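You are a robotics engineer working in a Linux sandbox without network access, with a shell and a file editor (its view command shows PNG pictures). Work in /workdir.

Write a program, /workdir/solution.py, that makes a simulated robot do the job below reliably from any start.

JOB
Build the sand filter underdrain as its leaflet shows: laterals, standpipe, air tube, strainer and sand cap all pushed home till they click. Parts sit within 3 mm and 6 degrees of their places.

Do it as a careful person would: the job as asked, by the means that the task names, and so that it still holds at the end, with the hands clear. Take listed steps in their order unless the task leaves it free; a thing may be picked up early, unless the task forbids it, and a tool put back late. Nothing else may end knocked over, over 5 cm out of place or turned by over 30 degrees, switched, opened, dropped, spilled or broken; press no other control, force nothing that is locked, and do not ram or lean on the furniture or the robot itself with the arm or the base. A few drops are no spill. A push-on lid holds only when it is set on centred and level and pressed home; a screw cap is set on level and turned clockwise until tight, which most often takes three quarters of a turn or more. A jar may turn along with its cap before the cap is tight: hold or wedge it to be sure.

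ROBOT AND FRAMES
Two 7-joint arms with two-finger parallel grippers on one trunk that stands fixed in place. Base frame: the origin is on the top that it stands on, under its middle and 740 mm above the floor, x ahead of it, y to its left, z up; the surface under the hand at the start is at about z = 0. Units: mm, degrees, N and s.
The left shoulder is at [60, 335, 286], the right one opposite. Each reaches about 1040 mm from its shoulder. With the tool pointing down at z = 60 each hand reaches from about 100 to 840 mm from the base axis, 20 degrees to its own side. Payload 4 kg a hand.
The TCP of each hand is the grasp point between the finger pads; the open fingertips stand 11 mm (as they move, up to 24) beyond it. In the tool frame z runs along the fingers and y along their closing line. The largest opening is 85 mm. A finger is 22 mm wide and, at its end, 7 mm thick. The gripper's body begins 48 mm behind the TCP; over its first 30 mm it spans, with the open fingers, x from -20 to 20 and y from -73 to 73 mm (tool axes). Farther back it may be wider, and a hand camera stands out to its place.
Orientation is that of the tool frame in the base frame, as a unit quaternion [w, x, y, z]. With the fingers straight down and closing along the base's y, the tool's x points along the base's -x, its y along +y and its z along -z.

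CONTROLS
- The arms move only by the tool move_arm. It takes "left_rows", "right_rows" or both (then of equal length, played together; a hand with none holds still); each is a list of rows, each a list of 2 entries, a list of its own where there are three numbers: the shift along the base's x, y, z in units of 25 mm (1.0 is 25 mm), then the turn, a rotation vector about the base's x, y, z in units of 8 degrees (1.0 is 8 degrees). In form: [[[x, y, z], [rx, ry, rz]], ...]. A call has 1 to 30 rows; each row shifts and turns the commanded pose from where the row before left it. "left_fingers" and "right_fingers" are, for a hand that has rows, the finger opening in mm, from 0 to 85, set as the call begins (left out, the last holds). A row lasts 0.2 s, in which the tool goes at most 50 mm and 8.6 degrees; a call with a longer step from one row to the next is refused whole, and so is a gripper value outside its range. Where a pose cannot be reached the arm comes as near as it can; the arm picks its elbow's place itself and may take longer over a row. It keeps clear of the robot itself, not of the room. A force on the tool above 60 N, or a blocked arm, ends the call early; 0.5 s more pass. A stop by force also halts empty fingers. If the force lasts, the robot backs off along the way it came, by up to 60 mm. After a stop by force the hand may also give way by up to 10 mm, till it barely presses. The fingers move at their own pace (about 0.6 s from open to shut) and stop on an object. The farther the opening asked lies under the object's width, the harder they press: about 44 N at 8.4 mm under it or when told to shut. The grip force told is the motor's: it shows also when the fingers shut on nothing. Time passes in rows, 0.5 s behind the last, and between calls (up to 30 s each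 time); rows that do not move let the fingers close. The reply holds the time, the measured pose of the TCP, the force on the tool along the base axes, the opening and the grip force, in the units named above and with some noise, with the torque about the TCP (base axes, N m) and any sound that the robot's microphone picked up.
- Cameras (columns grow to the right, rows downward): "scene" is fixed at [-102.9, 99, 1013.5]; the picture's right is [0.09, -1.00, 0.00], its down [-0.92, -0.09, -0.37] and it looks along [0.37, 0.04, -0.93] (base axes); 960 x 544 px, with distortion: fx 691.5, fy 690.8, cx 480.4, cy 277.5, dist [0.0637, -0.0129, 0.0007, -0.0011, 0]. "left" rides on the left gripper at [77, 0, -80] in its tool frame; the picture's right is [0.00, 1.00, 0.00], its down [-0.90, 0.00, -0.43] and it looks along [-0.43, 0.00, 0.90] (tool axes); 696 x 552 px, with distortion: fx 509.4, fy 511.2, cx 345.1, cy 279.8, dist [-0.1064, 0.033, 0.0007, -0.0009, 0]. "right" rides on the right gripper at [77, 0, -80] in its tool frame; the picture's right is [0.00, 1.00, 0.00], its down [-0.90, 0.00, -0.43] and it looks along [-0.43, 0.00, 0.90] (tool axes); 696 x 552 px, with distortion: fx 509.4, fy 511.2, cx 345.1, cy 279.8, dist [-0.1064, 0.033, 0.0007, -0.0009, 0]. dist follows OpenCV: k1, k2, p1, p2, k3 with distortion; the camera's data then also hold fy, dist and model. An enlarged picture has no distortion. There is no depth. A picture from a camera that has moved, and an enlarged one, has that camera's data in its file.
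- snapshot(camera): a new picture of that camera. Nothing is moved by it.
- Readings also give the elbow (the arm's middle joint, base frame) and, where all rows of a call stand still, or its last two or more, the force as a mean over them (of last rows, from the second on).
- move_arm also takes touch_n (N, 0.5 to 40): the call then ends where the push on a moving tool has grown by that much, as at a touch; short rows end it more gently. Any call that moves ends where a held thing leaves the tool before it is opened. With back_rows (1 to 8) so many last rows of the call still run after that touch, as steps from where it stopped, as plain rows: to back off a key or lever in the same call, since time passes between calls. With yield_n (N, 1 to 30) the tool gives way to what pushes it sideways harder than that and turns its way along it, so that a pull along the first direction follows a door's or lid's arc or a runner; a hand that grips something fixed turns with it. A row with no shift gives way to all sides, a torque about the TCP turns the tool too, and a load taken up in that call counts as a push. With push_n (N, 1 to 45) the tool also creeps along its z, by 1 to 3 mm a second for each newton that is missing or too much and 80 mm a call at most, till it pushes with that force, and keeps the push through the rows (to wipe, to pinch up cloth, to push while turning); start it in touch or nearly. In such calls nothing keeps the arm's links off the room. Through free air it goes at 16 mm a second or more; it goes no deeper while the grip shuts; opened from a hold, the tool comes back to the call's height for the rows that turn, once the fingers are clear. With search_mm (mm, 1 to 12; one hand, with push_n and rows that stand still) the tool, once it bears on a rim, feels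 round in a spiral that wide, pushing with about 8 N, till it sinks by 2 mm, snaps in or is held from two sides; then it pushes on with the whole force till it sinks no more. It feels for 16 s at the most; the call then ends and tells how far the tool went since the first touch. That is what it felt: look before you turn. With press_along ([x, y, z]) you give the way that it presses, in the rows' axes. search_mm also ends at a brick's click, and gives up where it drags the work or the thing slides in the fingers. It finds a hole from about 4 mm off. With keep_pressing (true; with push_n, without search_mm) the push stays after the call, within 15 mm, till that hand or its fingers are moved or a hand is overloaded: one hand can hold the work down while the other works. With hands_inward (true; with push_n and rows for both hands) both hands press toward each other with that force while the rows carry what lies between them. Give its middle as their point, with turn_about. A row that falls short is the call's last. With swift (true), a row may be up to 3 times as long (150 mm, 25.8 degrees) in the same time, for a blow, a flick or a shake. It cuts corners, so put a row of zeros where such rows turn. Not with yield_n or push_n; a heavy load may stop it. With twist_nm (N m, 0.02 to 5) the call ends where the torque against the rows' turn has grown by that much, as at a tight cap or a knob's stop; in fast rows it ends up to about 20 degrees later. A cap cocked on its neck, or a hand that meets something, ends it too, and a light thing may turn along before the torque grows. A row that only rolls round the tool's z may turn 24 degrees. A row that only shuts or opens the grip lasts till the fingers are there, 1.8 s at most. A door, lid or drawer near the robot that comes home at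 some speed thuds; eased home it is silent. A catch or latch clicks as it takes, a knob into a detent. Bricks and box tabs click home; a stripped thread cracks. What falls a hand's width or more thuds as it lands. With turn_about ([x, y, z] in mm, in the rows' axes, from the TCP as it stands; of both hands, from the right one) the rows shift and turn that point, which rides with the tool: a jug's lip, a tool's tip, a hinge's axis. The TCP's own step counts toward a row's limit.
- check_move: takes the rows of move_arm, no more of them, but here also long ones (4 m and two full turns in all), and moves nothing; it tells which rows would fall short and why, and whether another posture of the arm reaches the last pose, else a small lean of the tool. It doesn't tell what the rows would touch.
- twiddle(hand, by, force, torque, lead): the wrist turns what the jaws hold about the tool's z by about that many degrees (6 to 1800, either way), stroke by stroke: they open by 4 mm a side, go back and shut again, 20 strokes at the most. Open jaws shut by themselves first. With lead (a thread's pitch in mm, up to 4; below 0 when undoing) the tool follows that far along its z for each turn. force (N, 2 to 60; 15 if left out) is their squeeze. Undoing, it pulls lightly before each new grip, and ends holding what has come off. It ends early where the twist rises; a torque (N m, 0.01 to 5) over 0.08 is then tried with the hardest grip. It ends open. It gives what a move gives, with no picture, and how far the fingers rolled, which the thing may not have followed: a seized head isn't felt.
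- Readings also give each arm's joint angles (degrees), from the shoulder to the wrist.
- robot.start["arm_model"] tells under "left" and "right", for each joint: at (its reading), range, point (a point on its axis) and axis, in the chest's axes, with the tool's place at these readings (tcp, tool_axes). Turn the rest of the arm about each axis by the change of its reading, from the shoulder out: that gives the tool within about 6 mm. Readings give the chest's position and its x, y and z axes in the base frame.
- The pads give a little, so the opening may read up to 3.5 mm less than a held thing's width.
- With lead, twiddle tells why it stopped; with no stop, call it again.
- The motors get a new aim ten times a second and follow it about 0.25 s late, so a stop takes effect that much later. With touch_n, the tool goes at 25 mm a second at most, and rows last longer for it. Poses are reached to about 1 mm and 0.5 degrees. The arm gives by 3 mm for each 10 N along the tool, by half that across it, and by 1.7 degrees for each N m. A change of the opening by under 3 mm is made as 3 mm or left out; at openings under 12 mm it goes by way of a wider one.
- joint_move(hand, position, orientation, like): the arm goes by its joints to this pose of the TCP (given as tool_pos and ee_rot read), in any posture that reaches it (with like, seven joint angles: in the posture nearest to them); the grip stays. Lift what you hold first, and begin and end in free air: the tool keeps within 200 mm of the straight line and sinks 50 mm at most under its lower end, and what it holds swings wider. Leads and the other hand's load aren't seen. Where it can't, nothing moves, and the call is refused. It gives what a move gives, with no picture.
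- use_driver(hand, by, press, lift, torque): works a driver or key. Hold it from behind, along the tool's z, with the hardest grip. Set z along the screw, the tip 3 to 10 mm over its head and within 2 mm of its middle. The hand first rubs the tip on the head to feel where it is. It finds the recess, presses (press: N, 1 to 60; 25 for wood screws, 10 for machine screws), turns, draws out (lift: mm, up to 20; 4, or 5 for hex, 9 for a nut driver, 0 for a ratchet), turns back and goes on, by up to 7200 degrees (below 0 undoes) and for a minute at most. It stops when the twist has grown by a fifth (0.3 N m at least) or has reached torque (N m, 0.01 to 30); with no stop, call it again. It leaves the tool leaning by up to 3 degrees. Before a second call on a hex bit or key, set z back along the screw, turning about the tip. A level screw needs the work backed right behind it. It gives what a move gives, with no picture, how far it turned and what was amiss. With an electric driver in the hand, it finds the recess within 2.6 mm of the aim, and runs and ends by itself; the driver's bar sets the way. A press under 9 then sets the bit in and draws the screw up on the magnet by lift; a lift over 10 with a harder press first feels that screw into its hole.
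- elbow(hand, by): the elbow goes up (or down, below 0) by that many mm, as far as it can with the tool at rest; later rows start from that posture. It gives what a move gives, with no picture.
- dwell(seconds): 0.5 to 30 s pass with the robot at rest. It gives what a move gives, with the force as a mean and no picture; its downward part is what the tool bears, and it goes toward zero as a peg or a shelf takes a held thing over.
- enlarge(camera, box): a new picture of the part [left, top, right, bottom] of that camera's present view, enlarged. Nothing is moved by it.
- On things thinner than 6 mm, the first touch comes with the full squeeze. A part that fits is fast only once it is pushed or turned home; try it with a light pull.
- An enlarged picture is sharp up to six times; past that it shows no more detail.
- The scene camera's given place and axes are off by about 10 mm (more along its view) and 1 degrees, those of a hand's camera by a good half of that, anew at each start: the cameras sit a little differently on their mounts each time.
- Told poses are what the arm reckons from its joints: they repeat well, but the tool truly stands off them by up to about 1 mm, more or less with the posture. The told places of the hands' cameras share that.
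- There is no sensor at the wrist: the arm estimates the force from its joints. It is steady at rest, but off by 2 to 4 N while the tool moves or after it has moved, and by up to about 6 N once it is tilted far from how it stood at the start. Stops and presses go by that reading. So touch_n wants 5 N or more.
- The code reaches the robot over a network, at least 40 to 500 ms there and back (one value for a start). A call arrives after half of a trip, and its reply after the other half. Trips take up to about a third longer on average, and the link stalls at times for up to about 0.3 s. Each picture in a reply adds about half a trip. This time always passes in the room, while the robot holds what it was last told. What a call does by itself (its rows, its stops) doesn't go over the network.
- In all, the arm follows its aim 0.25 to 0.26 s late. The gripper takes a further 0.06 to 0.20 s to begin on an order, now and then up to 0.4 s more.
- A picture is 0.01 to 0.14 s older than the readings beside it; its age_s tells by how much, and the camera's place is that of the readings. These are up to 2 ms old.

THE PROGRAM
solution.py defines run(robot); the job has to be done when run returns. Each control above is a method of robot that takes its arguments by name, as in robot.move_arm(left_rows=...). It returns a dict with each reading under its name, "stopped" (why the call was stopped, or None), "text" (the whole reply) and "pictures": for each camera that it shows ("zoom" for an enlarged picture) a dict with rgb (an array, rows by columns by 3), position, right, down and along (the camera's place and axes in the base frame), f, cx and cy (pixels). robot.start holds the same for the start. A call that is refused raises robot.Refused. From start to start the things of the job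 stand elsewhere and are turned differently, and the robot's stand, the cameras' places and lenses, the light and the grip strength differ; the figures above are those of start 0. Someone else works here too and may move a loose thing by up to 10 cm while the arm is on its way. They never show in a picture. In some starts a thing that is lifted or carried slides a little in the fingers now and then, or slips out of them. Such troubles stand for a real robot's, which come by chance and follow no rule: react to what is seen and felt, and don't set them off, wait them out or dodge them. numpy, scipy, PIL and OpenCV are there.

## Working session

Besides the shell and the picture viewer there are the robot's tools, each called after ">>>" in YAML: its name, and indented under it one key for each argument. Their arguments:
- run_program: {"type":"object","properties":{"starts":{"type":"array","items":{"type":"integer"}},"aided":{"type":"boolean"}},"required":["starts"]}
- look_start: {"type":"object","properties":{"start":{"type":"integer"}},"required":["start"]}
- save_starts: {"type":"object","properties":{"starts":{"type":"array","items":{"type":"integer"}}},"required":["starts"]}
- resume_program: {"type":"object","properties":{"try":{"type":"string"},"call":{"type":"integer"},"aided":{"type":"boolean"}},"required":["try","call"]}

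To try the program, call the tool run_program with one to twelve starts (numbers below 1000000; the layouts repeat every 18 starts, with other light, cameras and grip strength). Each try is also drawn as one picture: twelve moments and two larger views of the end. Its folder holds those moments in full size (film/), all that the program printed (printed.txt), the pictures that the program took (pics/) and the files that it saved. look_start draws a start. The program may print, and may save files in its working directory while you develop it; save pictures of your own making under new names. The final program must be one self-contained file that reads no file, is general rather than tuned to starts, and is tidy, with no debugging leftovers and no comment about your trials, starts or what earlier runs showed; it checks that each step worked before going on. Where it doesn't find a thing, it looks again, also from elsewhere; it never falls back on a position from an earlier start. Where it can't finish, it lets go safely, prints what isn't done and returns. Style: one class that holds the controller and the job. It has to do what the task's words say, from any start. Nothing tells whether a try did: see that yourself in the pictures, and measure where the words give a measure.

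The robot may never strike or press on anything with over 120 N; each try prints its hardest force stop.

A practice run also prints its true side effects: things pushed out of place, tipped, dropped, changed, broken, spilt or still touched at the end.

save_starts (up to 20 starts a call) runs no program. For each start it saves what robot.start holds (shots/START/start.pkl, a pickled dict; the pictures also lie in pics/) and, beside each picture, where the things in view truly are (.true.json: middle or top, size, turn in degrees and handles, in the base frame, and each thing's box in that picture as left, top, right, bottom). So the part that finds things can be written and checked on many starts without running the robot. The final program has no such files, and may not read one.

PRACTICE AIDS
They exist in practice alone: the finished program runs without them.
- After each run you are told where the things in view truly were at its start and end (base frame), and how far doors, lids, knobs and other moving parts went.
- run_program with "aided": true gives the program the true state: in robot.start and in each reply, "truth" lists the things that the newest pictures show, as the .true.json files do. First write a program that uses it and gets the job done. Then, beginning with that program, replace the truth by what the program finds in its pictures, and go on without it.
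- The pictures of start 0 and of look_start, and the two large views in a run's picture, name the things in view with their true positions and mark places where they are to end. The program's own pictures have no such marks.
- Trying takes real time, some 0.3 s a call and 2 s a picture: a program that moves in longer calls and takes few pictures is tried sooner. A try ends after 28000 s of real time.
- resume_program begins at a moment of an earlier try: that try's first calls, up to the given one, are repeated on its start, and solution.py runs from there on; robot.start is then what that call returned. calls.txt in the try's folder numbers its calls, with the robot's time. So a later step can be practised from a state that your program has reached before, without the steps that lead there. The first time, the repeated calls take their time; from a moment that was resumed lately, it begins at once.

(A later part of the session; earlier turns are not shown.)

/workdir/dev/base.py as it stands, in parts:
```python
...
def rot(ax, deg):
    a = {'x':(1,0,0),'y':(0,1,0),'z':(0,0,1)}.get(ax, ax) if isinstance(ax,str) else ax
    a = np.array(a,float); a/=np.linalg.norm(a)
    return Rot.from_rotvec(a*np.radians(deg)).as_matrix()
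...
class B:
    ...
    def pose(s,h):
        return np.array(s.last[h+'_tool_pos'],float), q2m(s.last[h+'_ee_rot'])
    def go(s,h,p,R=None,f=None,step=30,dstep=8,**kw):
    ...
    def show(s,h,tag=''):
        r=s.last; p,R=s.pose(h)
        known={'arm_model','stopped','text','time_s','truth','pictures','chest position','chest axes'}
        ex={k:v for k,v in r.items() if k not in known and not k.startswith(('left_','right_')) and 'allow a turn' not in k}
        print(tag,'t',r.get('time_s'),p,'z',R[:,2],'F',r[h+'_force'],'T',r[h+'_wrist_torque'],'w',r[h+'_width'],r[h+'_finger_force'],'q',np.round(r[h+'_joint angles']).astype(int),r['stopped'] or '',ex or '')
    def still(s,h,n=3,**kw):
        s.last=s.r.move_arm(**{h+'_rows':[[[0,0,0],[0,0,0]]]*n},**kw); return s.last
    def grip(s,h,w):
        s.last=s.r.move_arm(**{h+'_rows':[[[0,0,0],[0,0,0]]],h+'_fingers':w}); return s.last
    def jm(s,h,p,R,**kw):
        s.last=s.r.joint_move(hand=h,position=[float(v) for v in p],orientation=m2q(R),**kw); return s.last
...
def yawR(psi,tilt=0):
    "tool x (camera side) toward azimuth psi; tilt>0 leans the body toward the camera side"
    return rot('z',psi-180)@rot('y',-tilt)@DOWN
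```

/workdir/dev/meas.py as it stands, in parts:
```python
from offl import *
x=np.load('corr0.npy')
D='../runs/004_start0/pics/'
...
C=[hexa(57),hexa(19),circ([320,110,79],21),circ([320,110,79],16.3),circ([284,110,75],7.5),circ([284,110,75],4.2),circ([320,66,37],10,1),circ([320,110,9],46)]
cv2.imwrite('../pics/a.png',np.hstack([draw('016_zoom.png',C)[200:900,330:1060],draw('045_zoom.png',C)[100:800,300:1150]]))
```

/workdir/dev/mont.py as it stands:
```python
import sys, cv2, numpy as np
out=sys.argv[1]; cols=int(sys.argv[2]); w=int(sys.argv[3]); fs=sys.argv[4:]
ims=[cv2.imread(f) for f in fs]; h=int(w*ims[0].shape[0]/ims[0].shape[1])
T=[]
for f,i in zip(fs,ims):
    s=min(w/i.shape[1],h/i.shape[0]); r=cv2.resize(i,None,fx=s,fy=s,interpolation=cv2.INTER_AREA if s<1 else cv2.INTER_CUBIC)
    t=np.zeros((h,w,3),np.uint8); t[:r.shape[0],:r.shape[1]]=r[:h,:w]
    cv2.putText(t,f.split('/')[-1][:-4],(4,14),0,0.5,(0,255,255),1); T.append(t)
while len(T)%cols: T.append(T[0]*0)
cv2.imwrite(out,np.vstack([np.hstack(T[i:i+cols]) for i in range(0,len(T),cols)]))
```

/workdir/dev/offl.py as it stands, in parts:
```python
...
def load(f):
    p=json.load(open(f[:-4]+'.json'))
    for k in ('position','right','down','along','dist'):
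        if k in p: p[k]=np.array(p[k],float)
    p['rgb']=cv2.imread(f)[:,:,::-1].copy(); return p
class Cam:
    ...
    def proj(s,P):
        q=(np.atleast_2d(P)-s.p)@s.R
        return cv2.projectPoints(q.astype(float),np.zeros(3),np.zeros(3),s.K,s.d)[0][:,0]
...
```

>>> run_program:
  starts: [0]
  aided: true

```text
start 0: the program ran to its end; ended at 53 s after 30 calls; force stops 0; side effects: none; picture: runs/008_start0/film.png
truly, at the start (base frame, mm): tube brace middle [208.0, 89.0, 15.0], turned -62.0 degrees; diffuser basket middle [434.0, -24.0, 34.0], turned 149.0 degrees; slotted lateral middle [212.0, 352.0, 27.0], turned 0.0 degrees; slotted lateral middle [264.0, 352.0, 27.0], turned 0.0 degrees; slotted lateral middle [316.0, 352.0, 27.0], turned 0.0 degrees; slotted lateral middle [368.0, 352.0, 27.0], turned 0.0 degrees; slotted lateral middle [420.0, 352.0, 27.0], turned 0.0 degrees; slotted lateral middle [472.0, 352.0, 27.0], turned 0.0 degrees; grey standpipe middle [320.0, -172.0, 31.0], turned -90.0 degrees; air tube middle [489.0, -66.0, 27.0], turned 180.0 degrees; air strainer middle [484.0, 167.0, 17.0], turned -103.0 degrees; sand cap middle [213.0, 190.0, 18.0], turned -81.0 degrees; underdrain hub middle [320.0, 110.0, 44.0], turned -90.0 degrees; underdrain board middle [340.0, 110.0, 14.0], turned -90.0 degrees; underdrain leaflet middle [619.0, 10.0, 133.0], turned -90.0 degrees; vacuum head leaflet middle [619.0, 440.0, 133.0], turned -90.0 degrees
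truly, at the end (base frame, mm): tube brace middle [208.0, 89.0, 15.0], turned -62.0 degrees; diffuser basket middle [434.0, -24.0, 34.0], turned 149.0 degrees; slotted lateral middle [212.0, 352.0, 27.0], turned 0.0 degrees; slotted lateral middle [264.0, 352.0, 27.0], turned 0.0 degrees; slotted lateral middle [316.0, 352.0, 27.0], turned 0.0 degrees; slotted lateral middle [368.0, 352.0, 27.0], turned 0.0 degrees; slotted lateral middle [420.0, 352.0, 27.0], turned 0.0 degrees; slotted lateral middle [472.0, 352.0, 27.0], turned 0.0 degrees; grey standpipe middle [320.0, -172.0, 31.0], turned -90.0 degrees; air tube middle [489.0, -66.0, 27.0], turned 180.0 degrees; air strainer middle [484.0, 167.0, 17.0], turned -103.0 degrees; sand cap middle [213.0, 190.0, 18.0], turned -81.0 degrees; kit box leaflet middle [504.0, -410.0, 121.0], turned -90.0 degrees; underdrain hub middle [320.0, 110.0, 44.0], turned -90.0 degrees; underdrain board middle [340.0, 110.0, 14.0], turned -90.0 degrees; teal swim shirt middle [304.0, -369.0, 11.0], its own corners (two of the hem, then the upper outer ends) [[280.0, -249.0, 13.0], [346.0, -251.0, 9.0], [374.0, -338.0, 9.0], [232.0, -336.0, 11.0]], the middle of its top edge [302.0, -244.0, 8.0], 27% lying open
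 t 3.5 [399.4 330.3 249.7] z [-0. -0. -1.] F [-0.7, 0.6, -0.3] T [0.01, -0.1, 0.11] w 85.2 0.2 q [  63   21   83  110  -22   68 -152]  
refused it found no way there; nothing moved
 t 3.5 [376.2   7.2 277.7] z [ 0.  0. -1.] F [0.0, 0.0, 0.0] T [0.01, 0.01, -0.01] w 85.2 0.0 q [ 46  22   0  84   0  74 133]  
 t 11.9 [399.9 330.1 250.1] z [ 0. -0. -1.] F [0.2, -0.1, -0.6] T [0.12, 0.03, -0.02] w 0.0 35.7 q [ 19   8  22 110  -4  63 -86]  
 t 12.8 [399.8 330.2 249.9] z [ 0. -0. -1.] F [0.2, 0.0, -0.7] T [0.12, 0.05, -0.01] w 0.0 35.6 q [ 19   8  22 110  -4  63 -86]  
 t 14.2 [399.8 330.2 249.9] z [ 0. -0. -1.] F [0.2, 0.0, -0.5] T [0.11, 0.03, -0.02] w 20.0 0.0 q [ 19   8  22 110  -4  63 -86]  
 t 15.7 [399.8 330.2 249.9] z [ 0. -0. -1.] F [0.1, -0.1, -0.5] T [0.12, 0.03, -0.02] w 40.0 0.0 q [ 19   8  22 110  -4  63 -86]  
 t 17.0 [399.8 330.2 249.9] z [ 0. -0. -1.] F [0.1, -0.1, -0.5] T [0.13, 0.04, -0.02] w 60.0 0.3 q [ 19   8  22 110  -4  63 -86]  
 t 18.5 [399.8 330.2 249.9] z [ 0. -0. -1.] F [0.1, 0.0, -0.5] T [0.12, 0.05, -0.03] w 84.8 0.0 q [ 19   8  22 110  -4  63 -86]  
 t 24.2 [289.3 -85.8 347.6] z [-0.87  0.3  -0.39] F [1.1, 1.7, -1.6] T [-0.08, 0.18, 0.27] w 85.2 0.1 q [-15  53 -65  82 -14 100 111]  
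 t 33.3 [ 74.7 -20.2 418.3] z [ 0.34 -0.   -0.94] F [1.4, 0.2, -0.6] T [0.03, 0.11, 0.15] w 85.2 0.1 q [-17 -40 -62  87 -22  98 -48]  
 t 40.0 [ 465.6 -329.8  379. ] z [-0.34 -0.   -0.94] F [0.1, 1.9, 0.0] T [-0.3, 0.11, 0.11] w 85.2 0.0 q [  25   32   51   61  -18  115 -161]  
 t 52.4 [169.2 236.5 294. ] z [-0.44 -0.89 -0.11] F [-2.1, 0.0, 0.7] T [0.14, -0.33, 0.18] w 84.8 0.2 q [ -14   36   30  134  154 -103   10]  
refused it found no way there; nothing moved
 t 52.4 [169.2 236.5 294. ] z [-0.44 -0.89 -0.11] F [-2.1, 0.0, 0.7] T [0.14, -0.33, 0.18] w 84.8 0.2 q [ -14   36   30  134  154 -103   10]  
48.93895220756531
```

```bash
cd /workdir; ls runs/008_start0/pics/*.png | tail -5; python3 dev/mont.py pics/a.png 2 696 $(ls runs/008_start0/pics/*.png | tail -5 | head -4)
```

```text
runs/008_start0/pics/026_right.png
runs/008_start0/pics/029_right.png
runs/008_start0/pics/032_right.png
runs/008_start0/pics/035_left.png
runs/008_start0/pics/037_left.png
```

View /workdir/pics/a.png

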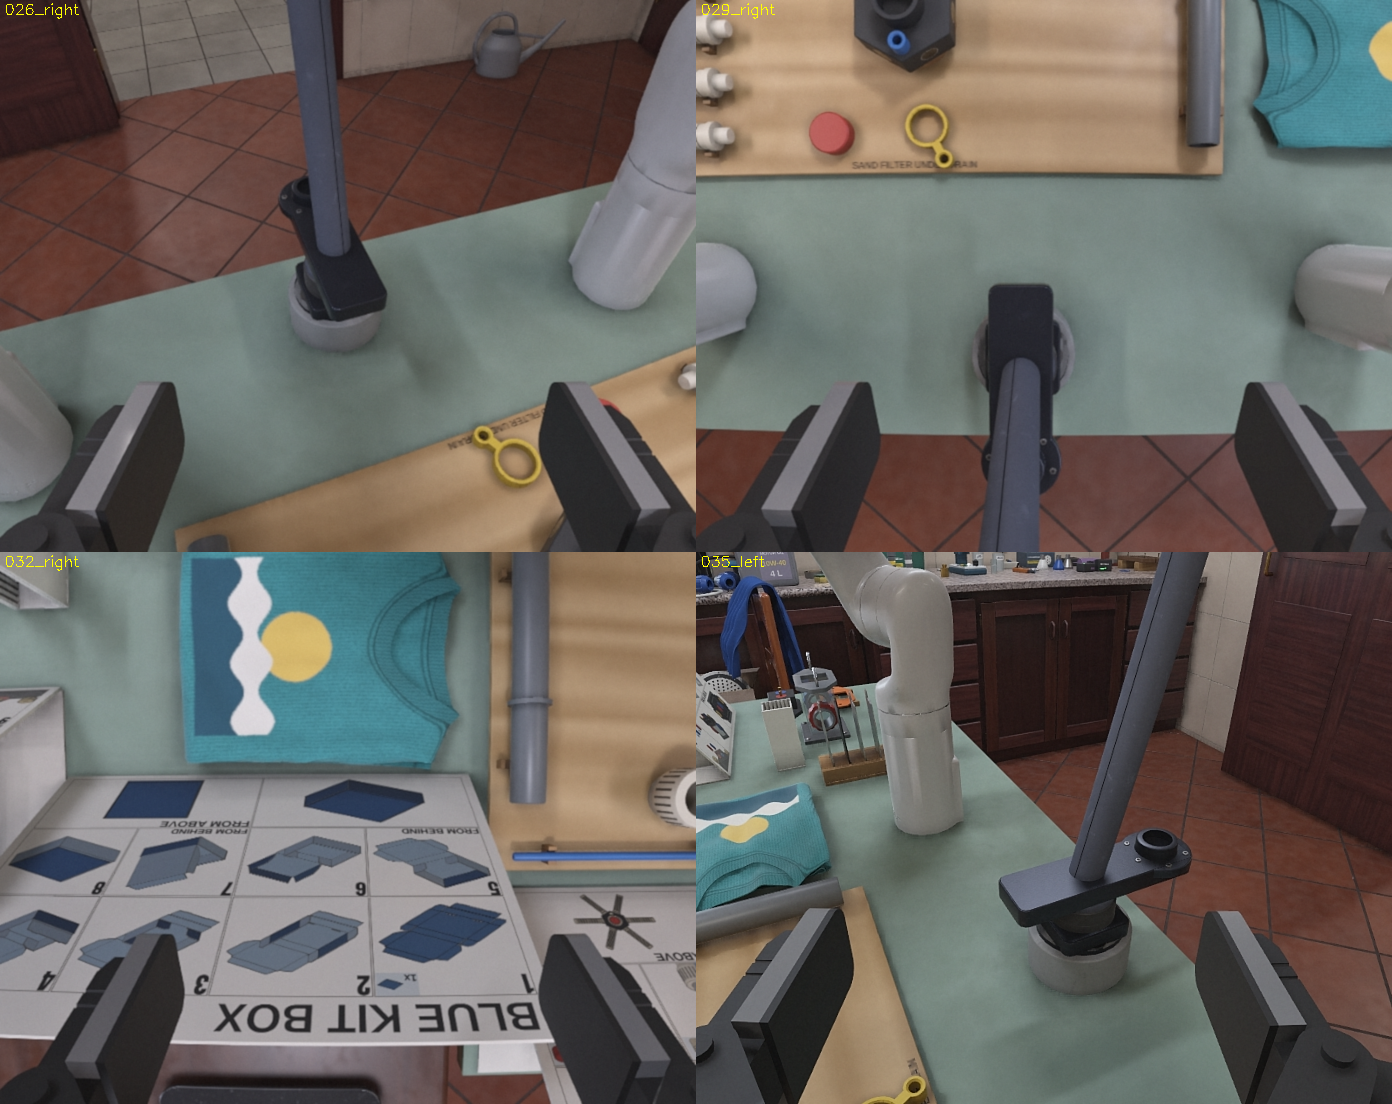

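```bash
cd /workdir; cat > dev/kin.py <<'EOF'
import numpy as np
from scipy.spatial.transform import Rotation as Rot
def turn(axis,deg):
    return Rot.from_rotvec(np.multiply.outer(np.radians(deg),np.asarray(axis,float))).as_matrix()
def frame(R,p):
    R,p=np.asarray(R,float),np.asarray(p,float)
    T=np.zeros(np.broadcast_shapes(R.shape[:-2],p.shape[:-1])+(4,4)); T[...,:3,:3]=R; T[...,:3,3]=p; T[...,3,3]=1; return T
class Arm:
    def __init__(s,m,chest):
        s.axis=np.array(m['axis']); s.axis/=np.linalg.norm(s.axis,axis=1)[:,None]
        s.point=np.array(m['point'])+chest; s.lim=np.array(m['range'])
        s.home=frame(Rot.from_matrix(np.array(m['tool_axes']).T).as_matrix(),np.array(m['tcp'])+chest)
        T,P,A=s.fk(-np.array([m['at']]))
        s.home,s.point,s.axis=T[0],P[0],A[0]
    def fk(s,q):
        T=np.tile(np.eye(4),(len(q),1,1)); P=[];A=[]
        for a,p,qi in zip(s.axis,s.point,q.T):
            A.append(T[:,:3,:3]@a); P.append(T[:,:3,:3]@p+T[:,:3,3])
            R=turn(a,qi); T=T@frame(R,p-R@p)
        return T@s.home,np.stack(P,1),np.stack(A,1)
    def refine(s,q,G,n=4):
        for _ in range(n):
            T,P,A=s.fk(q)
            e=np.c_[(G[:,:3,3]-T[:,:3,3])/300,Rot.from_matrix(G[:,:3,:3]@T[:,:3,:3].transpose(0,2,1)).as_rotvec()]
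            J=np.concatenate([np.cross(A,T[:,None,:3,3]-P)/300,A],2)
            d=(J@np.linalg.solve(J.transpose(0,2,1)@J+1e-4*np.eye(6),e[...,None]))[...,0]
            q=q+np.degrees(d/np.maximum(1,np.abs(d).max(1,keepdims=True)/0.4))
        return q,np.linalg.norm(e,axis=1)*300
    def ik(s,G,swivels=(-60,-30,0,30,60)):
        S=np.array([s.point[0,0],s.point[0,1],s.point[1,2]]); L1=s.point[3,2]-S[2]; L2=s.point[5,2]-s.point[3,2]; L3=s.home[2,3]-s.point[5,2]
        idx,sw,s2,s6=[a.ravel() for a in np.meshgrid(np.arange(len(G)),np.radians(swivels),[1,-1],[1,-1],indexing='ij')]
        G=G[idx]; W=G[:,:3,3]-L3*G[:,:3,2]; d=np.linalg.norm(W-S,axis=1); u=(W-S)/d[:,None]
        a=(L1**2-L2**2+d**2)/(2*d); h=np.sqrt(np.maximum(L1**2-a**2,1))
        side=np.cross([0,0,1.],u); side/=np.linalg.norm(side,axis=1)[:,None]; up=np.cross(u,side)
        E=S+a[:,None]*u+h[:,None]*(np.cos(sw)[:,None]*up+np.sin(sw)[:,None]*side)
        q=[];R=np.tile(np.eye(3),(len(G),1,1))
        for v,sg in ((E-S,s2),(W-E,1),(G[:,:3,2],s6)):
            v=np.einsum('nji,nj->ni',R,v)
            az=np.degrees(np.arctan2(sg*v[:,1],sg*v[:,0])); el=sg*np.degrees(np.arctan2(np.hypot(v[:,0],v[:,1]),v[:,2]))
            q+=[az,el]; R=R@turn([0,0,1],az)@turn([0,1,0],el)
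        M=R.transpose(0,2,1)@G[:,:3,:3]@s.home[:3,:3].T
        q.append(np.degrees(np.arctan2(M[:,1,0],M[:,0,0])))
        q=np.array(q).T*np.sign(s.axis[:,1]+s.axis[:,2])
        q,e=s.refine(q,G); q=(q+180)%360-180
        ok=(e<1)&np.all((q>s.lim[:,0]+3)&(q<s.lim[:,1]-3),1)
        return idx[ok],q[ok]
    def cap(s,q,d):
        T,P,A=s.fk(q); tau=np.abs(np.einsum('nij,nij->ni',np.cross(A,T[:,None,:3,3]-P),np.broadcast_to(np.asarray(d,float).reshape(-1,1,3),A.shape)))/1000
        return 9/np.maximum(tau[:,4:].max(1),1e-3), tau
EOF
cd dev; python3 -c "
from kin import *; from base import *; import pickle,time
s=pickle.load(open('../shots/0/start.pkl','rb'))
for h in ('left','right'):
    a=Arm(s['arm_model'][h],np.array(s['chest position'])); print(a.point,a.axis,a.home)
    for i in (0,1,5,12):
        t=pickle.load(open(f'../shots/{i}/start.pkl','rb')); T,P,A=a.fk(np.array([t[h+'_joint angles']])); print(T[0,:3,3]-t[h+'_tool_pos'],P[0,3]-t[h+'_elbow'],Rot.from_matrix(T[0,:3,:3]@q2m(t[h+'_ee_rot']).T).as_rotvec(degrees=True))
    t0=time.time(); i,q=a.ik(np.tile(frame(DOWN,s[h+'_tool_pos']),(100,1,1))); print(time.time()-t0); print(q[i==0])
a=Arm(s['arm_model']['left'],np.array(s['chest position']))
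print(a.cap(np.array([[4,35,-37,131,47,29,10.],[-61,69,-60,137,55,16,52]]),[0,1,0]))
print(a.fk(np.array([[-14,36,30,134,154,-103,10.],[-61,69,-60,137,55,16,52]]))[0][:,:3,3])
"
```

```text
[[  59.9   330.    157.4 ]
 [  59.9   335.4   285.7 ]
 [  59.95  341.7   496.08]
 [  59.92  335.41  706.5 ]
 [  59.92  329.    914.93]
 [  59.9   328.9  1020.88]
 [  59.88  328.71 1188.38]] [[ 0.  0. -1.]
 [-0.  1.  0.]
 [ 0. -0.  1.]
 [-0.  1. -0.]
 [ 0.  0.  1.]
 [-0.  1. -0.]
 [-0.  0.  1.]] [[  -1.      0.     -0.     59.83]
 [  -0.     -1.      0.    328.74]
 [  -0.      0.      1.   1330.38]
 [   0.      0.      0.      1.  ]]
[0.14 0.17 0.18] [-0.29  0.35 -0.36] [-0.01 -0.03  0.02]
[ 0.57 -0.01  0.18] [ 0.02 -0.01 -0.35] [-0.09 -0.04 -0.06]
[-0.42  0.45 -0.18] [0.18 0.08 0.18] [ 0.01 -0.03  0.06]
[-0.25  0.49  0.29] [-0.04 -0.01  0.45] [ 0.   -0.04  0.04]
0.03851461410522461
[[  32.41   38.22  106.99   95.84  -36.49   95.74 -105.39]
 [  32.38   38.26  106.94   95.76  143.45  -95.78   74.56]
 [-152.85  -38.63  -76.68   92.73  -37.66   96.11 -104.98]
 [-152.88  -38.67  -76.74   92.65  142.29  -96.14   74.95]
 [  34.74   18.57   84.27   95.86  -18.64   82.62 -128.3 ]
 [  34.73   18.63   84.23   95.81  161.3   -82.66   51.67]
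 [-153.12  -21.4   -99.48   92.72  -21.21   84.02 -124.73]
 [-153.12  -21.44  -99.52   92.66  158.74  -84.05   55.22]
 [ -28.13    7.33    0.08   94.21   -0.02   78.46 -151.78]
 [ -83.72   23.23  -79.07   92.69 -157.04  -83.23    2.73]
 [  88.54  -20.92   96.75   95.86 -159.03  -82.12    5.69]
 [ -82.41   40.76 -100.9    92.67   40.06   95.05  162.38]
 [ -82.41   40.73 -100.94   92.73 -139.98  -95.02  -17.68]
 [  92.63  -40.6    75.53   95.75   39.22   94.92  162.6 ]
 [  92.63  -40.56   75.49   95.81 -140.83  -94.88  -17.46]]
[[  59.9  -330.    157.4 ]
 [  59.91 -335.38  285.7 ]
 [  59.88 -341.73  496.06]
 [  59.87 -335.35  706.52]
 [  59.94 -328.99  914.98]
 [  59.94 -328.87 1020.91]
 [  59.99 -328.66 1188.31]] [[ 0.  0.  1.]
 [ 0.  1.  0.]
 [-0. -0. -1.]
 [ 0.  1. -0.]
 [-0.  0. -1.]
 [-0.  1.  0.]
 [-0.  0. -1.]] [[  -1.      0.      0.     60.05]
 [  -0.     -1.     -0.   -328.71]
 [   0.     -0.      1.   1330.41]
 [   0.      0.      0.      1.  ]]
[-0.55  0.24 -0.26] [ 0.42  0.38 -0.2 ] [-0.    0.01  0.01]
[ 0.35 -0.43 -0.33] [-0.62 -0.4   0.36] [-0.    0.05 -0.09]
[-0.19  0.08 -0.66] [ 0.23  0.49 -0.63] [-0.06  0.09  0.01]
[-0.04  0.18 -0.3 ] [ 0.42  0.54 -0.29] [0.   0.01 0.01]
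0.038611412048339844
[[   6.4    48.01  -85.56   82.18   47.86   91.94   92.38]
 [   6.4    47.97  -85.58   82.27 -132.17  -91.91  -87.71]
 [  14.06   32.05  -54.72   82.45   26.21   78.89  110.38]
 [  14.1    32.02  -54.73   82.51 -153.81  -78.88  -69.69]
 [-170.06  -30.39  124.41   85.15   25.29   77.76  112.8 ]
 [-170.02  -30.36  124.41   85.2  -154.74  -77.75  -67.27]
 [  46.69   22.39    0.03   83.75   -0.01   73.85  133.35]
 [  81.72   28.98   56.08   85.13  -24.2    78.74  155.75]
 [  81.77   29.01   56.07   85.09  155.78  -78.77  -24.33]
 [-102.25  -30.62 -124.6    82.57  -25.2    79.89  158.27]
 [-102.21  -30.65 -124.61   82.52  154.79  -79.92  -21.81]
 [  91.47   45.04   88.81   85.38  134.92  -92.43   -5.58]
 [ -92.91  -45.91  -93.01   82.19  134.09  -93.28   -4.79]]
(array([29.61, 69.63]), array([[0.26, 0.02, 0.35, 0.31, 0.03, 0.3 , 0.  ],
       [0.27, 0.21, 0.21, 0.18, 0.05, 0.13, 0.  ]]))
[[169.05 233.8  294.59]
 [328.07 215.38  40.06]]
```

```bash
cd /workdir; cat >> dev/base.py <<'EOF'
def camR(al,up):
    al=np.array(al,float); al/=np.linalg.norm(al); d=-np.array(up,float); d-=al*(d@al); d/=np.linalg.norm(d)
    C=np.stack([np.cross(d,al),d,al],1)
    T=np.array([[0,1,0],[-0.903,0,-0.43],[-0.43,0,0.903]]).T
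    u,_,v=np.linalg.svd(C@T.T); return u@v
EOF
cat > solution.py <<'EOF'
import sys, os, time
sys.path.insert(0,'/workdir/dev')
from base import *
from kin import *
def run(robot):
    b=B(robot); t0=time.time()
    A={h:Arm(robot.start['arm_model'][h],np.array(robot.start['chest position'])) for h in ('left','right')}
    def to(h,p,R):
        i,q=A[h].ik(frame(R,p)[None]); q=q[np.argsort(np.abs(q-b.last[h+'_joint angles']).max(1))]
        for k in q[:4]:
            try: b.jm(h,p,R,like=k.tolist()); print(k); b.show(h); return
            except robot.Refused as e: print('refused',e)
        print('none',len(q))
    def cam(h,c,al,up):
        R=camR(al,up); to(h,np.array(c)-R@np.array([77,0,-80]),R)
    to('left',[420,480,300],yawR(180))
    cam('right',[420,140,440],[0,1,-0.15],[0,0,1])
    for w in (85,0):
        b.grip('left',w); robot.snapshot(camera='right')
    to('left',[420,480,300],yawR(90))
    for w in (0,30,60,85):
        b.grip('left',w); robot.snapshot(camera='right'); b.show('left')
    print(time.time()-t0)
EOF
```

```text
(no output)
```

>>> run_program:
  starts: [0]
  aided: true

```text
start 0: the program ran to its end; ended at 15 s after 18 calls; force stops 0; side effects: none; picture: runs/009_start0/film.png
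truly, at the start (base frame, mm): tube brace middle [208.0, 89.0, 15.0], turned -62.0 degrees; diffuser basket middle [434.0, -24.0, 34.0], turned 149.0 degrees; slotted lateral middle [212.0, 352.0, 27.0], turned 0.0 degrees; slotted lateral middle [264.0, 352.0, 27.0], turned 0.0 degrees; slotted lateral middle [316.0, 352.0, 27.0], turned 0.0 degrees; slotted lateral middle [368.0, 352.0, 27.0], turned 0.0 degrees; slotted lateral middle [420.0, 352.0, 27.0], turned 0.0 degrees; slotted lateral middle [472.0, 352.0, 27.0], turned 0.0 degrees; grey standpipe middle [320.0, -172.0, 31.0], turned -90.0 degrees; air tube middle [489.0, -66.0, 27.0], turned 180.0 degrees; air strainer middle [484.0, 167.0, 17.0], turned -103.0 degrees; sand cap middle [213.0, 190.0, 18.0], turned -81.0 degrees; underdrain hub middle [320.0, 110.0, 44.0], turned -90.0 degrees; underdrain board middle [340.0, 110.0, 14.0], turned -90.0 degrees; underdrain leaflet middle [619.0, 10.0, 133.0], turned -90.0 degrees; vacuum head leaflet middle [619.0, 440.0, 133.0], turned -90.0 degrees
truly, at the end (base frame, mm): tube brace middle [208.0, 89.0, 15.0], turned -62.0 degrees; diffuser basket middle [434.0, -24.0, 34.0], turned 149.0 degrees; slotted lateral middle [212.0, 352.0, 27.0], turned 0.0 degrees; slotted lateral middle [264.0, 352.0, 27.0], turned 0.0 degrees; slotted lateral middle [316.0, 352.0, 27.0], turned 0.0 degrees; slotted lateral middle [368.0, 352.0, 27.0], turned 0.0 degrees; slotted lateral middle [420.0, 352.0, 27.0], turned 0.0 degrees; slotted lateral middle [472.0, 352.0, 27.0], turned 0.0 degrees; grey standpipe middle [320.0, -172.0, 31.0], turned -90.0 degrees; air tube middle [489.0, -66.0, 27.0], turned 180.0 degrees; air strainer middle [484.0, 167.0, 17.0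], turned -103.0 degrees; sand cap middle [213.0, 190.0, 18.0], turned -81.0 degrees; underdrain hub middle [320.0, 110.0, 44.0], turned -90.0 degrees; vacuum head leaflet middle [619.0, 440.0, 133.0], turned -90.0 degrees; underdrain board middle [340.0, 110.0, 14.0], turned -90.0 degrees; underdrain leaflet middle [619.0, 10.0, 133.0], turned -90.0 degrees
[ -22.76   12.09    0.06   94.1    -0.02   73.81 -157.18]
 t 2.2 [420.1 480.1 300.5] z [ 0.  0. -1.] F [-1.2, 0.0, 0.5] T [0.04, -0.15, 0.04] w 85.2 0.1 q [ -21   12    2   94    0   74 -157]  
refused it found no way there; nothing moved
refused it found no way there; nothing moved
refused it found no way there; nothing moved
refused it found no way there; nothing moved
none 10
[-70.14  25.89 -69.95  92.62  24.7   79.   -92.79]
 t 9.8 [420.  479.6 299.7] z [-0. -0. -1.] F [0.1, 0.5, -0.2] T [-0.05, -0.11, 0.14] w 0.0 33.7 q [-68  24 -65  93  22  78 -90]  
 t 10.7 [420.1 479.6 299.7] z [-0. -0. -1.] F [0.2, 0.4, -0.2] T [-0.05, -0.09, 0.15] w 0.0 33.9 q [-68  24 -65  93  22  78 -90]  
 t 12.2 [420.1 479.6 299.7] z [-0. -0. -1.] F [0.2, 0.5, -0.2] T [-0.06, -0.11, 0.13] w 30.0 0.0 q [-68  24 -65  93  22  78 -90]  
 t 13.7 [420.  479.6 299.6] z [-0. -0. -1.] F [0.2, 0.4, -0.3] T [-0.05, -0.11, 0.16] w 60.0 0.1 q [-68  24 -65  93  22  78 -90]  
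 t 15.1 [420.  479.6 299.6] z [-0. -0. -1.] F [0.2, 0.4, -0.2] T [-0.04, -0.1, 0.16] w 84.8 0.1 q [-68  24 -65  93  22  78 -90]  
17.360754013061523
```

```bash
cd /workdir; cat >> dev/base.py <<'EOF'
def walk(b,A,h,p,R,step=25,pick=0,verbose=True):
    from kin import frame
    i,q=A[h].ik(frame(R,p)[None]); q0=np.array(b.last[h+'_joint angles']); q=q[np.argsort(np.linalg.norm(q-q0,axis=1))][pick]
    n=int(np.ceil(np.abs(q-q0).max()/step))
    for k in range(1,n+1):
        qk=q0+(q-q0)*k/n; T=A[h].fk(qk[None])[0][0]
        try:
            b.jm(h,T[:3,3],T[:3,:3],like=qk.tolist())
            if verbose: print('  want',np.round(qk),'dev',np.round(b.last[h+'_joint angles']-qk,1),b.last['time_s'],b.last['stopped'] or '')
        except b.r.Refused as e: print('refused',np.round(qk),T[:3,3],e)
    b.go(h,p,R)
EOF
cat > solution.py <<'EOF'
import sys, os, time
sys.path.insert(0,'/workdir/dev')
from base import *
from kin import *
def run(robot):
    b=B(robot); t0=time.time()
    A={h:Arm(robot.start['arm_model'][h],np.array(robot.start['chest position'])) for h in ('left','right')}
    def to(h,p,R): walk(b,A,h,p,R); b.show(h)
    def cam(h,c,al,up):
        R=camR(al,up); to(h,np.array(c)-R@np.array([77,0,-80]),R)
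    to('left',[420,480,300],yawR(180))
    cam('right',[420,140,440],[0,1,-0.15],[0,0,1])
    for w in (85,0):
        b.grip('left',w); robot.snapshot(camera='right')
    to('left',[420,480,300],yawR(90))
    for w in (0,30,60,85):
        b.grip('left',w); robot.snapshot(camera='right'); b.show('left')
    print(time.time()-t0)
EOF
```

```text
(no output)
```

>>> run_program:
  starts: [0]
  aided: true

```text
start 0: the program ran to its end; ended at 33 s after 27 calls; force stops 0; side effects: none; picture: runs/010_start0/film.png
truly, at the start (base frame, mm): tube brace middle [208.0, 89.0, 15.0], turned -62.0 degrees; diffuser basket middle [434.0, -24.0, 34.0], turned 149.0 degrees; slotted lateral middle [212.0, 352.0, 27.0], turned 0.0 degrees; slotted lateral middle [264.0, 352.0, 27.0], turned 0.0 degrees; slotted lateral middle [316.0, 352.0, 27.0], turned 0.0 degrees; slotted lateral middle [368.0, 352.0, 27.0], turned 0.0 degrees; slotted lateral middle [420.0, 352.0, 27.0], turned 0.0 degrees; slotted lateral middle [472.0, 352.0, 27.0], turned 0.0 degrees; grey standpipe middle [320.0, -172.0, 31.0], turned -90.0 degrees; air tube middle [489.0, -66.0, 27.0], turned 180.0 degrees; air strainer middle [484.0, 167.0, 17.0], turned -103.0 degrees; sand cap middle [213.0, 190.0, 18.0], turned -81.0 degrees; underdrain hub middle [320.0, 110.0, 44.0], turned -90.0 degrees; underdrain board middle [340.0, 110.0, 14.0], turned -90.0 degrees; underdrain leaflet middle [619.0, 10.0, 133.0], turned -90.0 degrees; vacuum head leaflet middle [619.0, 440.0, 133.0], turned -90.0 degrees
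truly, at the end (base frame, mm): tube brace middle [208.0, 89.0, 15.0], turned -62.0 degrees; diffuser basket middle [434.0, -24.0, 34.0], turned 149.0 degrees; slotted lateral middle [212.0, 352.0, 27.0], turned 0.0 degrees; slotted lateral middle [264.0, 352.0, 27.0], turned 0.0 degrees; slotted lateral middle [316.0, 352.0, 27.0], turned 0.0 degrees; slotted lateral middle [368.0, 352.0, 27.0], turned 0.0 degrees; slotted lateral middle [420.0, 352.0, 27.0], turned 0.0 degrees; slotted lateral middle [472.0, 352.0, 27.0], turned 0.0 degrees; grey standpipe middle [320.0, -172.0, 31.0], turned -90.0 degrees; air tube middle [489.0, -66.0, 27.0], turned 180.0 degrees; air strainer middle [484.0, 167.0, 17.0], turned -103.0 degrees; sand cap middle [213.0, 190.0, 18.0], turned -81.0 degrees; vacuum head leaflet middle [619.0, 440.0, 133.0], turned -90.0 degrees; orange swim shorts middle [360.0, 623.0, 9.0], its own corners (two of the hem, then the upper outer ends) [[422.0, 441.0, 4.0], [436.0, 461.0, 13.0], [514.0, 575.0, 2.0], [514.0, 564.0, 14.0]], the middle of its top edge [518.0, 754.0, 17.0], 33% lying open; underdrain hub middle [320.0, 110.0, 44.0], turned -90.0 degrees; underdrain board middle [340.0, 110.0, 14.0], turned -90.0 degrees
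  want [ -11.   10.   17.   95.   -2.   76. -152.] dev [ 0.7  0.1  1.  -0.  -0.3  0.2  0.2] 1.5 
  want [ -23.   12.    0.   94.   -0.   74. -157.] dev [ 1.6 -0.1  1.8  0.1 -0.4 -0.1  0.4] 3.1 
 t 3.9 [420.1 480.2 300.1] z [ 0.  0. -1.] F [-0.6, 0.1, 0.1] T [0.05, -0.24, 0.1] w 85.2 0.1 q [ -21   12    2   94    0   74 -157]  
  want [ 45.  26.  -0.  87. -22.  76. 137.] dev [ 0.5  0.   0.9  0.  -0.5  0.1  0.3] 5.9 
  want [ 43.  30.  -0.  91. -43.  79. 141.] dev [-2.4 -0.  -3.9 -0.   1.7 -1.3 -1.5] 7.8 
  want [ 42.  34.  -0.  95. -65.  82. 146.] dev [-2.   0.1 -3.1  0.   1.1 -1.4 -0.4] 9.7 
  want [ 40.  38.  -0.  98. -87.  84. 150.] dev [-1.9  0.3 -2.9 -0.3  1.1 -1.3 -0.3] 11.7 
  want [  39.   42.   -0.  102. -108.   87.  154.] dev [-1.  -0.  -1.5  0.   0.5 -0.9  0.4] 13.6 
  want [  37.   46.    0.  106. -130.   89.  158.] dev [-0.3  0.1 -0.2 -0.2  0.4 -0.1  0.2] 15.6 
 t 16.4 [420.  238.8 389.3] z [0.01 0.96 0.3 ] F [1.0, 1.5, -2.3] T [0.47, -0.13, 0.21] w 85.2 0.0 q [  37   46    0  106 -131   89  159]  
  want [ -22.   12.    2.   94.   -0.   74. -134.] dev [-1.6  0.1 -2.  -0.1  0.3 -0.  -0.6] 21.1 
  want [ -22.   12.    1.   94.   -0.   74. -112.] dev [-0.8  0.1 -0.9 -0.2  0.1  0.1 -0.3] 23.1 
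  want [-22.  12.   1.  94.  -0.  74. -90.] dev [ 0.5  0.   0.7 -0.1 -0.2  0.1 -0. ] 25.1 
  want [-23.  12.   0.  94.  -0.  74. -67.] dev [-1.3  0.1 -1.6 -0.1  0.3  0.1 -0.4] 27.0 
 t 27.9 [420.2 480.1 299.8] z [-0. -0. -1.] F [0.6, -0.4, 2.1] T [0.06, 0.0, 0.07] w 0.0 35.3 q [-24  12  -2  94   0  74 -68]  
 t 28.7 [420.2 480.  299.8] z [-0. -0. -1.] F [0.5, -0.4, 2.0] T [0.07, 0.0, 0.06] w 0.0 35.3 q [-24  12  -2  94   0  74 -68]  
 t 30.2 [420.2 480.1 299.8] z [-0. -0. -1.] F [0.5, -0.4, 2.0] T [0.05, 0.01, 0.07] w 30.0 0.0 q [-24  12  -2  94   0  74 -68]  
 t 31.7 [420.2 480.1 299.8] z [-0. -0. -1.] F [0.5, -0.5, 2.1] T [0.08, -0.01, 0.06] w 60.0 0.0 q [-24  12  -2  94   0  74 -68]  
 t 33.0 [420.2 480.1 299.8] z [-0. -0. -1.] F [0.5, -0.4, 2.1] T [0.05, -0.03, 0.06] w 84.8 0.0 q [-24  12  -2  94   0  74 -68]  
32.57280921936035
```

```bash
cd /workdir/dev; cat > meas2.py <<'EOF'
from offl import *
x=np.load('corr0.npy')
fs=sorted(glob.glob('../runs/010_start0/pics/*_right.png'))[1:]
o=[]
for f in [fs[0],fs[2],fs[3],fs[5]]:
    c=Cam(load(f),x); S=2.5
    xs=np.arange(-140,110,1/S); zs=np.arange(-330,40,1/S)
    X,Z=np.meshgrid(xs,zs); P=np.c_[420+X.ravel(),np.full(X.size,480),300-Z.ravel()]
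    uv=c.proj(P).astype(np.float32).reshape(X.shape+(2,))
    im=cv2.remap(c.rgb,uv[...,0],uv[...,1],cv2.INTER_CUBIC); im=(255*(im/255.)**0.55).astype(np.uint8)
    for v in range(-140,110,20):
        u=int((v+140)*S); im[::3,u]=(0,255,0); cv2.putText(im,str(v),(u-10,im.shape[0]-5),0,0.35,(255,255,0))
    for v in range(-320,40,20):
        u=int((v+330)*S); im[u,::3]=(0,255,0); cv2.putText(im,str(v),(2,u-2),0,0.4,(255,255,0))
    o.append(im[:,:,::-1])
cv2.imwrite('../pics/a.png',np.hstack([o[0],o[2][:,100:],o[3][:,100:]]))
EOF
python3 meas2.py
```

```text
(no output)
```

View /workdir/pics/a.png

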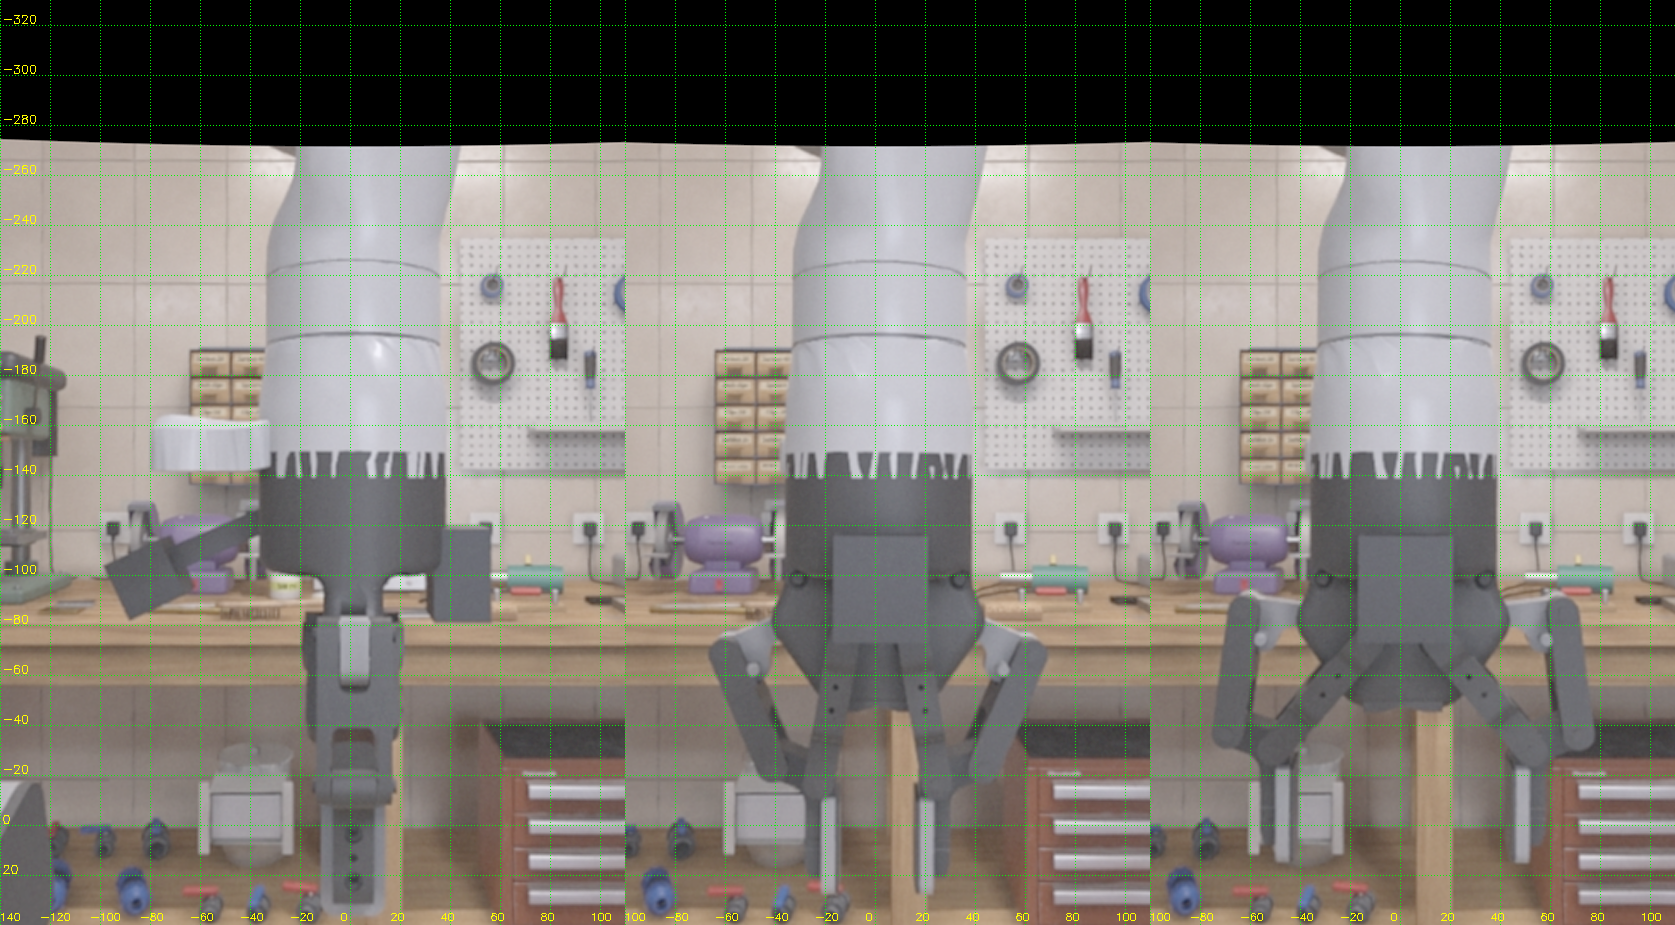

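```bash
cd /workdir; cat > solution.py <<'EOF'
import sys, os, time
sys.path.insert(0,'/workdir/dev')
from base import *
from kin import *
def run(robot):
    b=B(robot); h='right'
    A={h:Arm(robot.start['arm_model'][h],np.array(robot.start['chest position'])) for h in ('left','right')}
    def to(h,p,R,**k): walk(b,A,h,p,R,step=45,verbose=False,**k); b.show(h,'to')
    def tr(*n): print('   TRUE',[(t['name'][-7:],t['centre'],t['yaw'],t['tilt']) for t in robot.snapshot(camera='left')['truth'] if any(k in t['name'] for k in n)])
    def cam(h,c,al,up):
        R=camR(al,up); to(h,np.array(c)-R@np.array([77,0,-80]),R)
    def push(n,Fs=(8,15,20,25,30,35,40,45)):
        for F in Fs:
            b.still(h,5,push_n=F,press_along=[0,0,-1]); b.show(h,f'push{F}')
            if b.last.get('heard'): break
        tr(n,'hub')
    cam('left',[420,440,400],[-100,-330,-230],[0,0,1])
    # standpipe
    R=yawR(180,-45); P=np.array([300,-172,31])-8*R[:,2]
    b.grip(h,55); to(h,P+[0,0,120],R); b.go(h,P,R); robot.snapshot(camera=h); b.grip(h,0); b.show(h,'grip')
    b.go(h,P+[0,0,250],R); robot.snapshot(camera=h)
    R2=rot('z',110)@rot('y',-90)@R; P=np.array([320,110,79+100])-8*R2[:,2]
    to(h,P+[0,0,70],R2); b.go(h,P+[0,0,10],R2); robot.snapshot(camera=h); tr('pipe')
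    b.go(h,P+[2.5,0,1],R2)
    b.still(h,5,push_n=12,press_along=[0,0,-1],search_mm=5); b.show(h,'search'); tr('pipe')
    push('pipe'); b.grip(h,50); tr('pipe'); b.go(h,b.pose(h)[0]-R2[:,2]*70*np.array([1,1,0]),R2)
    # tube
    R=yawR(90,-45); P=np.array([489,-50,27])-13*R[:,2]
    b.grip(h,25); b.go(h,[380,-100,300]); to(h,P+[0,0,150],R); b.go(h,P,R); robot.snapshot(camera=h); b.grip(h,0); b.show(h,'grip')
    b.go(h,P+[0,0,100],R); b.go(h,[400,-150,300],R); robot.snapshot(camera=h)
    R2=rot('z',115)@rot('x',-90)@R; P=np.array([284,110,71+100])-13*R2[:,2]
    to(h,P+[-20,-120,70],R2); b.go(h,P+[-30,-20,30],R2); b.go(h,P+[0,0,10],R2); robot.snapshot(camera=h); tr('tube')
    b.go(h,P+[0,0,1],R2)
    push('air tube'); b.grip(h,20); tr('air tube'); b.go(h,b.pose(h)[0]-R2[:,2]*50*np.array([1,1,0]),R2)
    tr('')
EOF
```

```text
(no output)
```

>>> run_program:
  starts: [0]
  aided: true

```text
start 0: the program crashed; ended at 95 s after 64 calls; force stops 0; side effects: kit box leaflet was pushed out of place; picture: runs/011_start0/film.png
truly, at the start (base frame, mm): tube brace middle [208.0, 89.0, 15.0], turned -62.0 degrees; diffuser basket middle [434.0, -24.0, 34.0], turned 149.0 degrees; slotted lateral middle [212.0, 352.0, 27.0], turned 0.0 degrees; slotted lateral middle [264.0, 352.0, 27.0], turned 0.0 degrees; slotted lateral middle [316.0, 352.0, 27.0], turned 0.0 degrees; slotted lateral middle [368.0, 352.0, 27.0], turned 0.0 degrees; slotted lateral middle [420.0, 352.0, 27.0], turned 0.0 degrees; slotted lateral middle [472.0, 352.0, 27.0], turned 0.0 degrees; grey standpipe middle [320.0, -172.0, 31.0], turned -90.0 degrees; air tube middle [489.0, -66.0, 27.0], turned 180.0 degrees; air strainer middle [484.0, 167.0, 17.0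], turned -103.0 degrees; sand cap middle [213.0, 190.0, 18.0], turned -81.0 degrees; underdrain hub middle [320.0, 110.0, 44.0], turned -90.0 degrees; underdrain board middle [340.0, 110.0, 14.0], turned -90.0 degrees; underdrain leaflet middle [619.0, 10.0, 133.0], turned -90.0 degrees; vacuum head leaflet middle [619.0, 440.0, 133.0], turned -90.0 degrees
truly, at the end (base frame, mm): tube brace middle [208.0, 89.0, 15.0], turned -62.0 degrees; diffuser basket middle [434.0, -24.0, 34.0], turned 149.0 degrees; slotted lateral middle [209.0, 352.0, 27.0], turned 179.0 degrees; slotted lateral middle [262.0, 352.0, 27.0], turned 2.0 degrees; slotted lateral middle [316.0, 352.0, 27.0], turned 0.0 degrees; slotted lateral middle [368.0, 352.0, 27.0], turned 0.0 degrees; slotted lateral middle [420.0, 352.0, 27.0], turned 0.0 degrees; slotted lateral middle [472.0, 352.0, 27.0], turned 0.0 degrees; grey standpipe middle [273.0, 256.0, 42.0], turned 92.0 degrees; air tube middle [283.0, 110.0, 171.0], turned 9.0 degrees; air strainer middle [483.0, 167.0, 17.0], turned 166.0 degrees; sand cap middle [213.0, 190.0, 18.0], turned -81.0 degrees; underdrain hub middle [319.0, 109.0, 44.0], turned -90.0 degrees; underdrain board middle [340.0, 110.0, 14.0], turned -90.0 degrees; vacuum head leaflet middle [619.0, 442.0, 133.0], turned -90.0 degrees; orange swim shorts middle [360.0, 623.0, 9.0], its own corners (two of the hem, then the upper outer ends) [[422.0, 441.0, 4.0], [436.0, 461.0, 13.0], [515.0, 575.0, 2.0], [514.0, 565.0, 14.0]], the middle of its top edge [518.0, 754.0, 17.0], 33% lying open
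truly, parts that move: kitchen scale tare button slides from 0 (shut) to 2 (open) mm: -0 at the start, -0 to -0 on the way, -0 at the end
shoulder); short by 0.0 mm and 0.0 degrees)'}
push40 t 56.3 [330.   97.7 239.2] z [-0.21  0.67 -0.71] F [0.9, 0.7, -3.1] T [0.19, 0.34, 0.31] w 31.6 43.8 q [  16  105 -151  108   95  108  175]  {'right hand out of reach, approached as far as the arm can': 'row 1 (row 1: joint 7 at its end (1 is at the shoulder); short by 0.0 mm and 0.0 degrees)'}
push45 t 57.2 [330.   97.7 239.2] z [-0.21  0.67 -0.71] F [0.9, 0.7, -3.2] T [0.19, 0.35, 0.31] w 31.6 42.7 q [  16  105 -151  108   95  108  175]  {'right hand out of reach, approached as far as the arm can': 'row 1 (row 1: joint 7 at its end (1 is at the shoulder); short by 0.0 mm and 0.0 degrees)'}
   TRUE [('andpipe', [327.0, 109.0, 252.0], 8.0, 11), ('ain hub', [320.0, 110.0, 44.0], -90.0, 0)]
   TRUE [('andpipe', [267.0, 248.0, 62.0], 32.0, 94)]
to t 72.0 [488.9 -59.5 185.9] z [-0.    0.71 -0.71] F [-0.1, 0.9, -1.4] T [-0.09, 0.05, 0.18] w 25.2 0.1 q [-35  60 -76 105  27  35  52]  
grip t 75.2 [488.5 -58.5  36.8] z [ 0.    0.7  -0.71] F [-1.0, -0.3, -0.5] T [-0.04, -0.15, -0.02] w 7.6 44.0 q [-29  72 -60 108  36  19  55]  
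refused [-19. -21. -87. 135.  38.  18.  97.] [255.67 -13.88 250.19] it found no way there; nothing moved
to t 84.1 [256.1 -13.8 250.7] z [ 0.64  0.3  -0.71] F [0.5, -1.2, -0.4] T [0.11, 0.17, 0.12] w 7.6 43.8 q [ -33   -7 -114  135   67   33   67]  
   TRUE [('e brace', [208.0, 89.0, 15.0], -62.0, 0), ('ir tube', [285.0, 110.0, 198.0], 9.0, 0)]
push8 t 89.6 [275.3 105.  166.8] z [ 0.64  0.3  -0.71] F [2.2, -0.9, 1.8] T [0.1, 0.42, 0.26] w 7.6 43.7 q [ -58  -38 -125  123   51    8   74]  
push15 t 91.2 [274.6 105.5 163.3] z [ 0.64  0.3  -0.7 ] F [-2.3, -2.3, 13.8] T [-0.22, -0.23, 0.06] w 7.6 43.6 q [ -57  -38 -125  123   51    7   74]  {'heard': 'snap'}
   TRUE [('ir tube', [284.0, 110.0, 171.0], 9.0, 0), ('ain hub', [319.0, 109.0, 44.0], -90.0, 0)]
   TRUE [('ir tube', [283.0, 110.0, 171.0], 9.0, 0)]
Traceback (most recent call last):
  File "solution.py", line 35, in run
    tr('')
    ~~^^^^
  File "solution.py", line 9, in tr
    def tr(*n): print('   TRUE',[(t['name'][-7:],t['centre'],t['yaw'],t['tilt']) for t in robot.snapshot(camera='left')['truth'] if any(k in t['name'] for k in n)])
                                                             ~^^^^^^^
KeyError: 'yaw'
```

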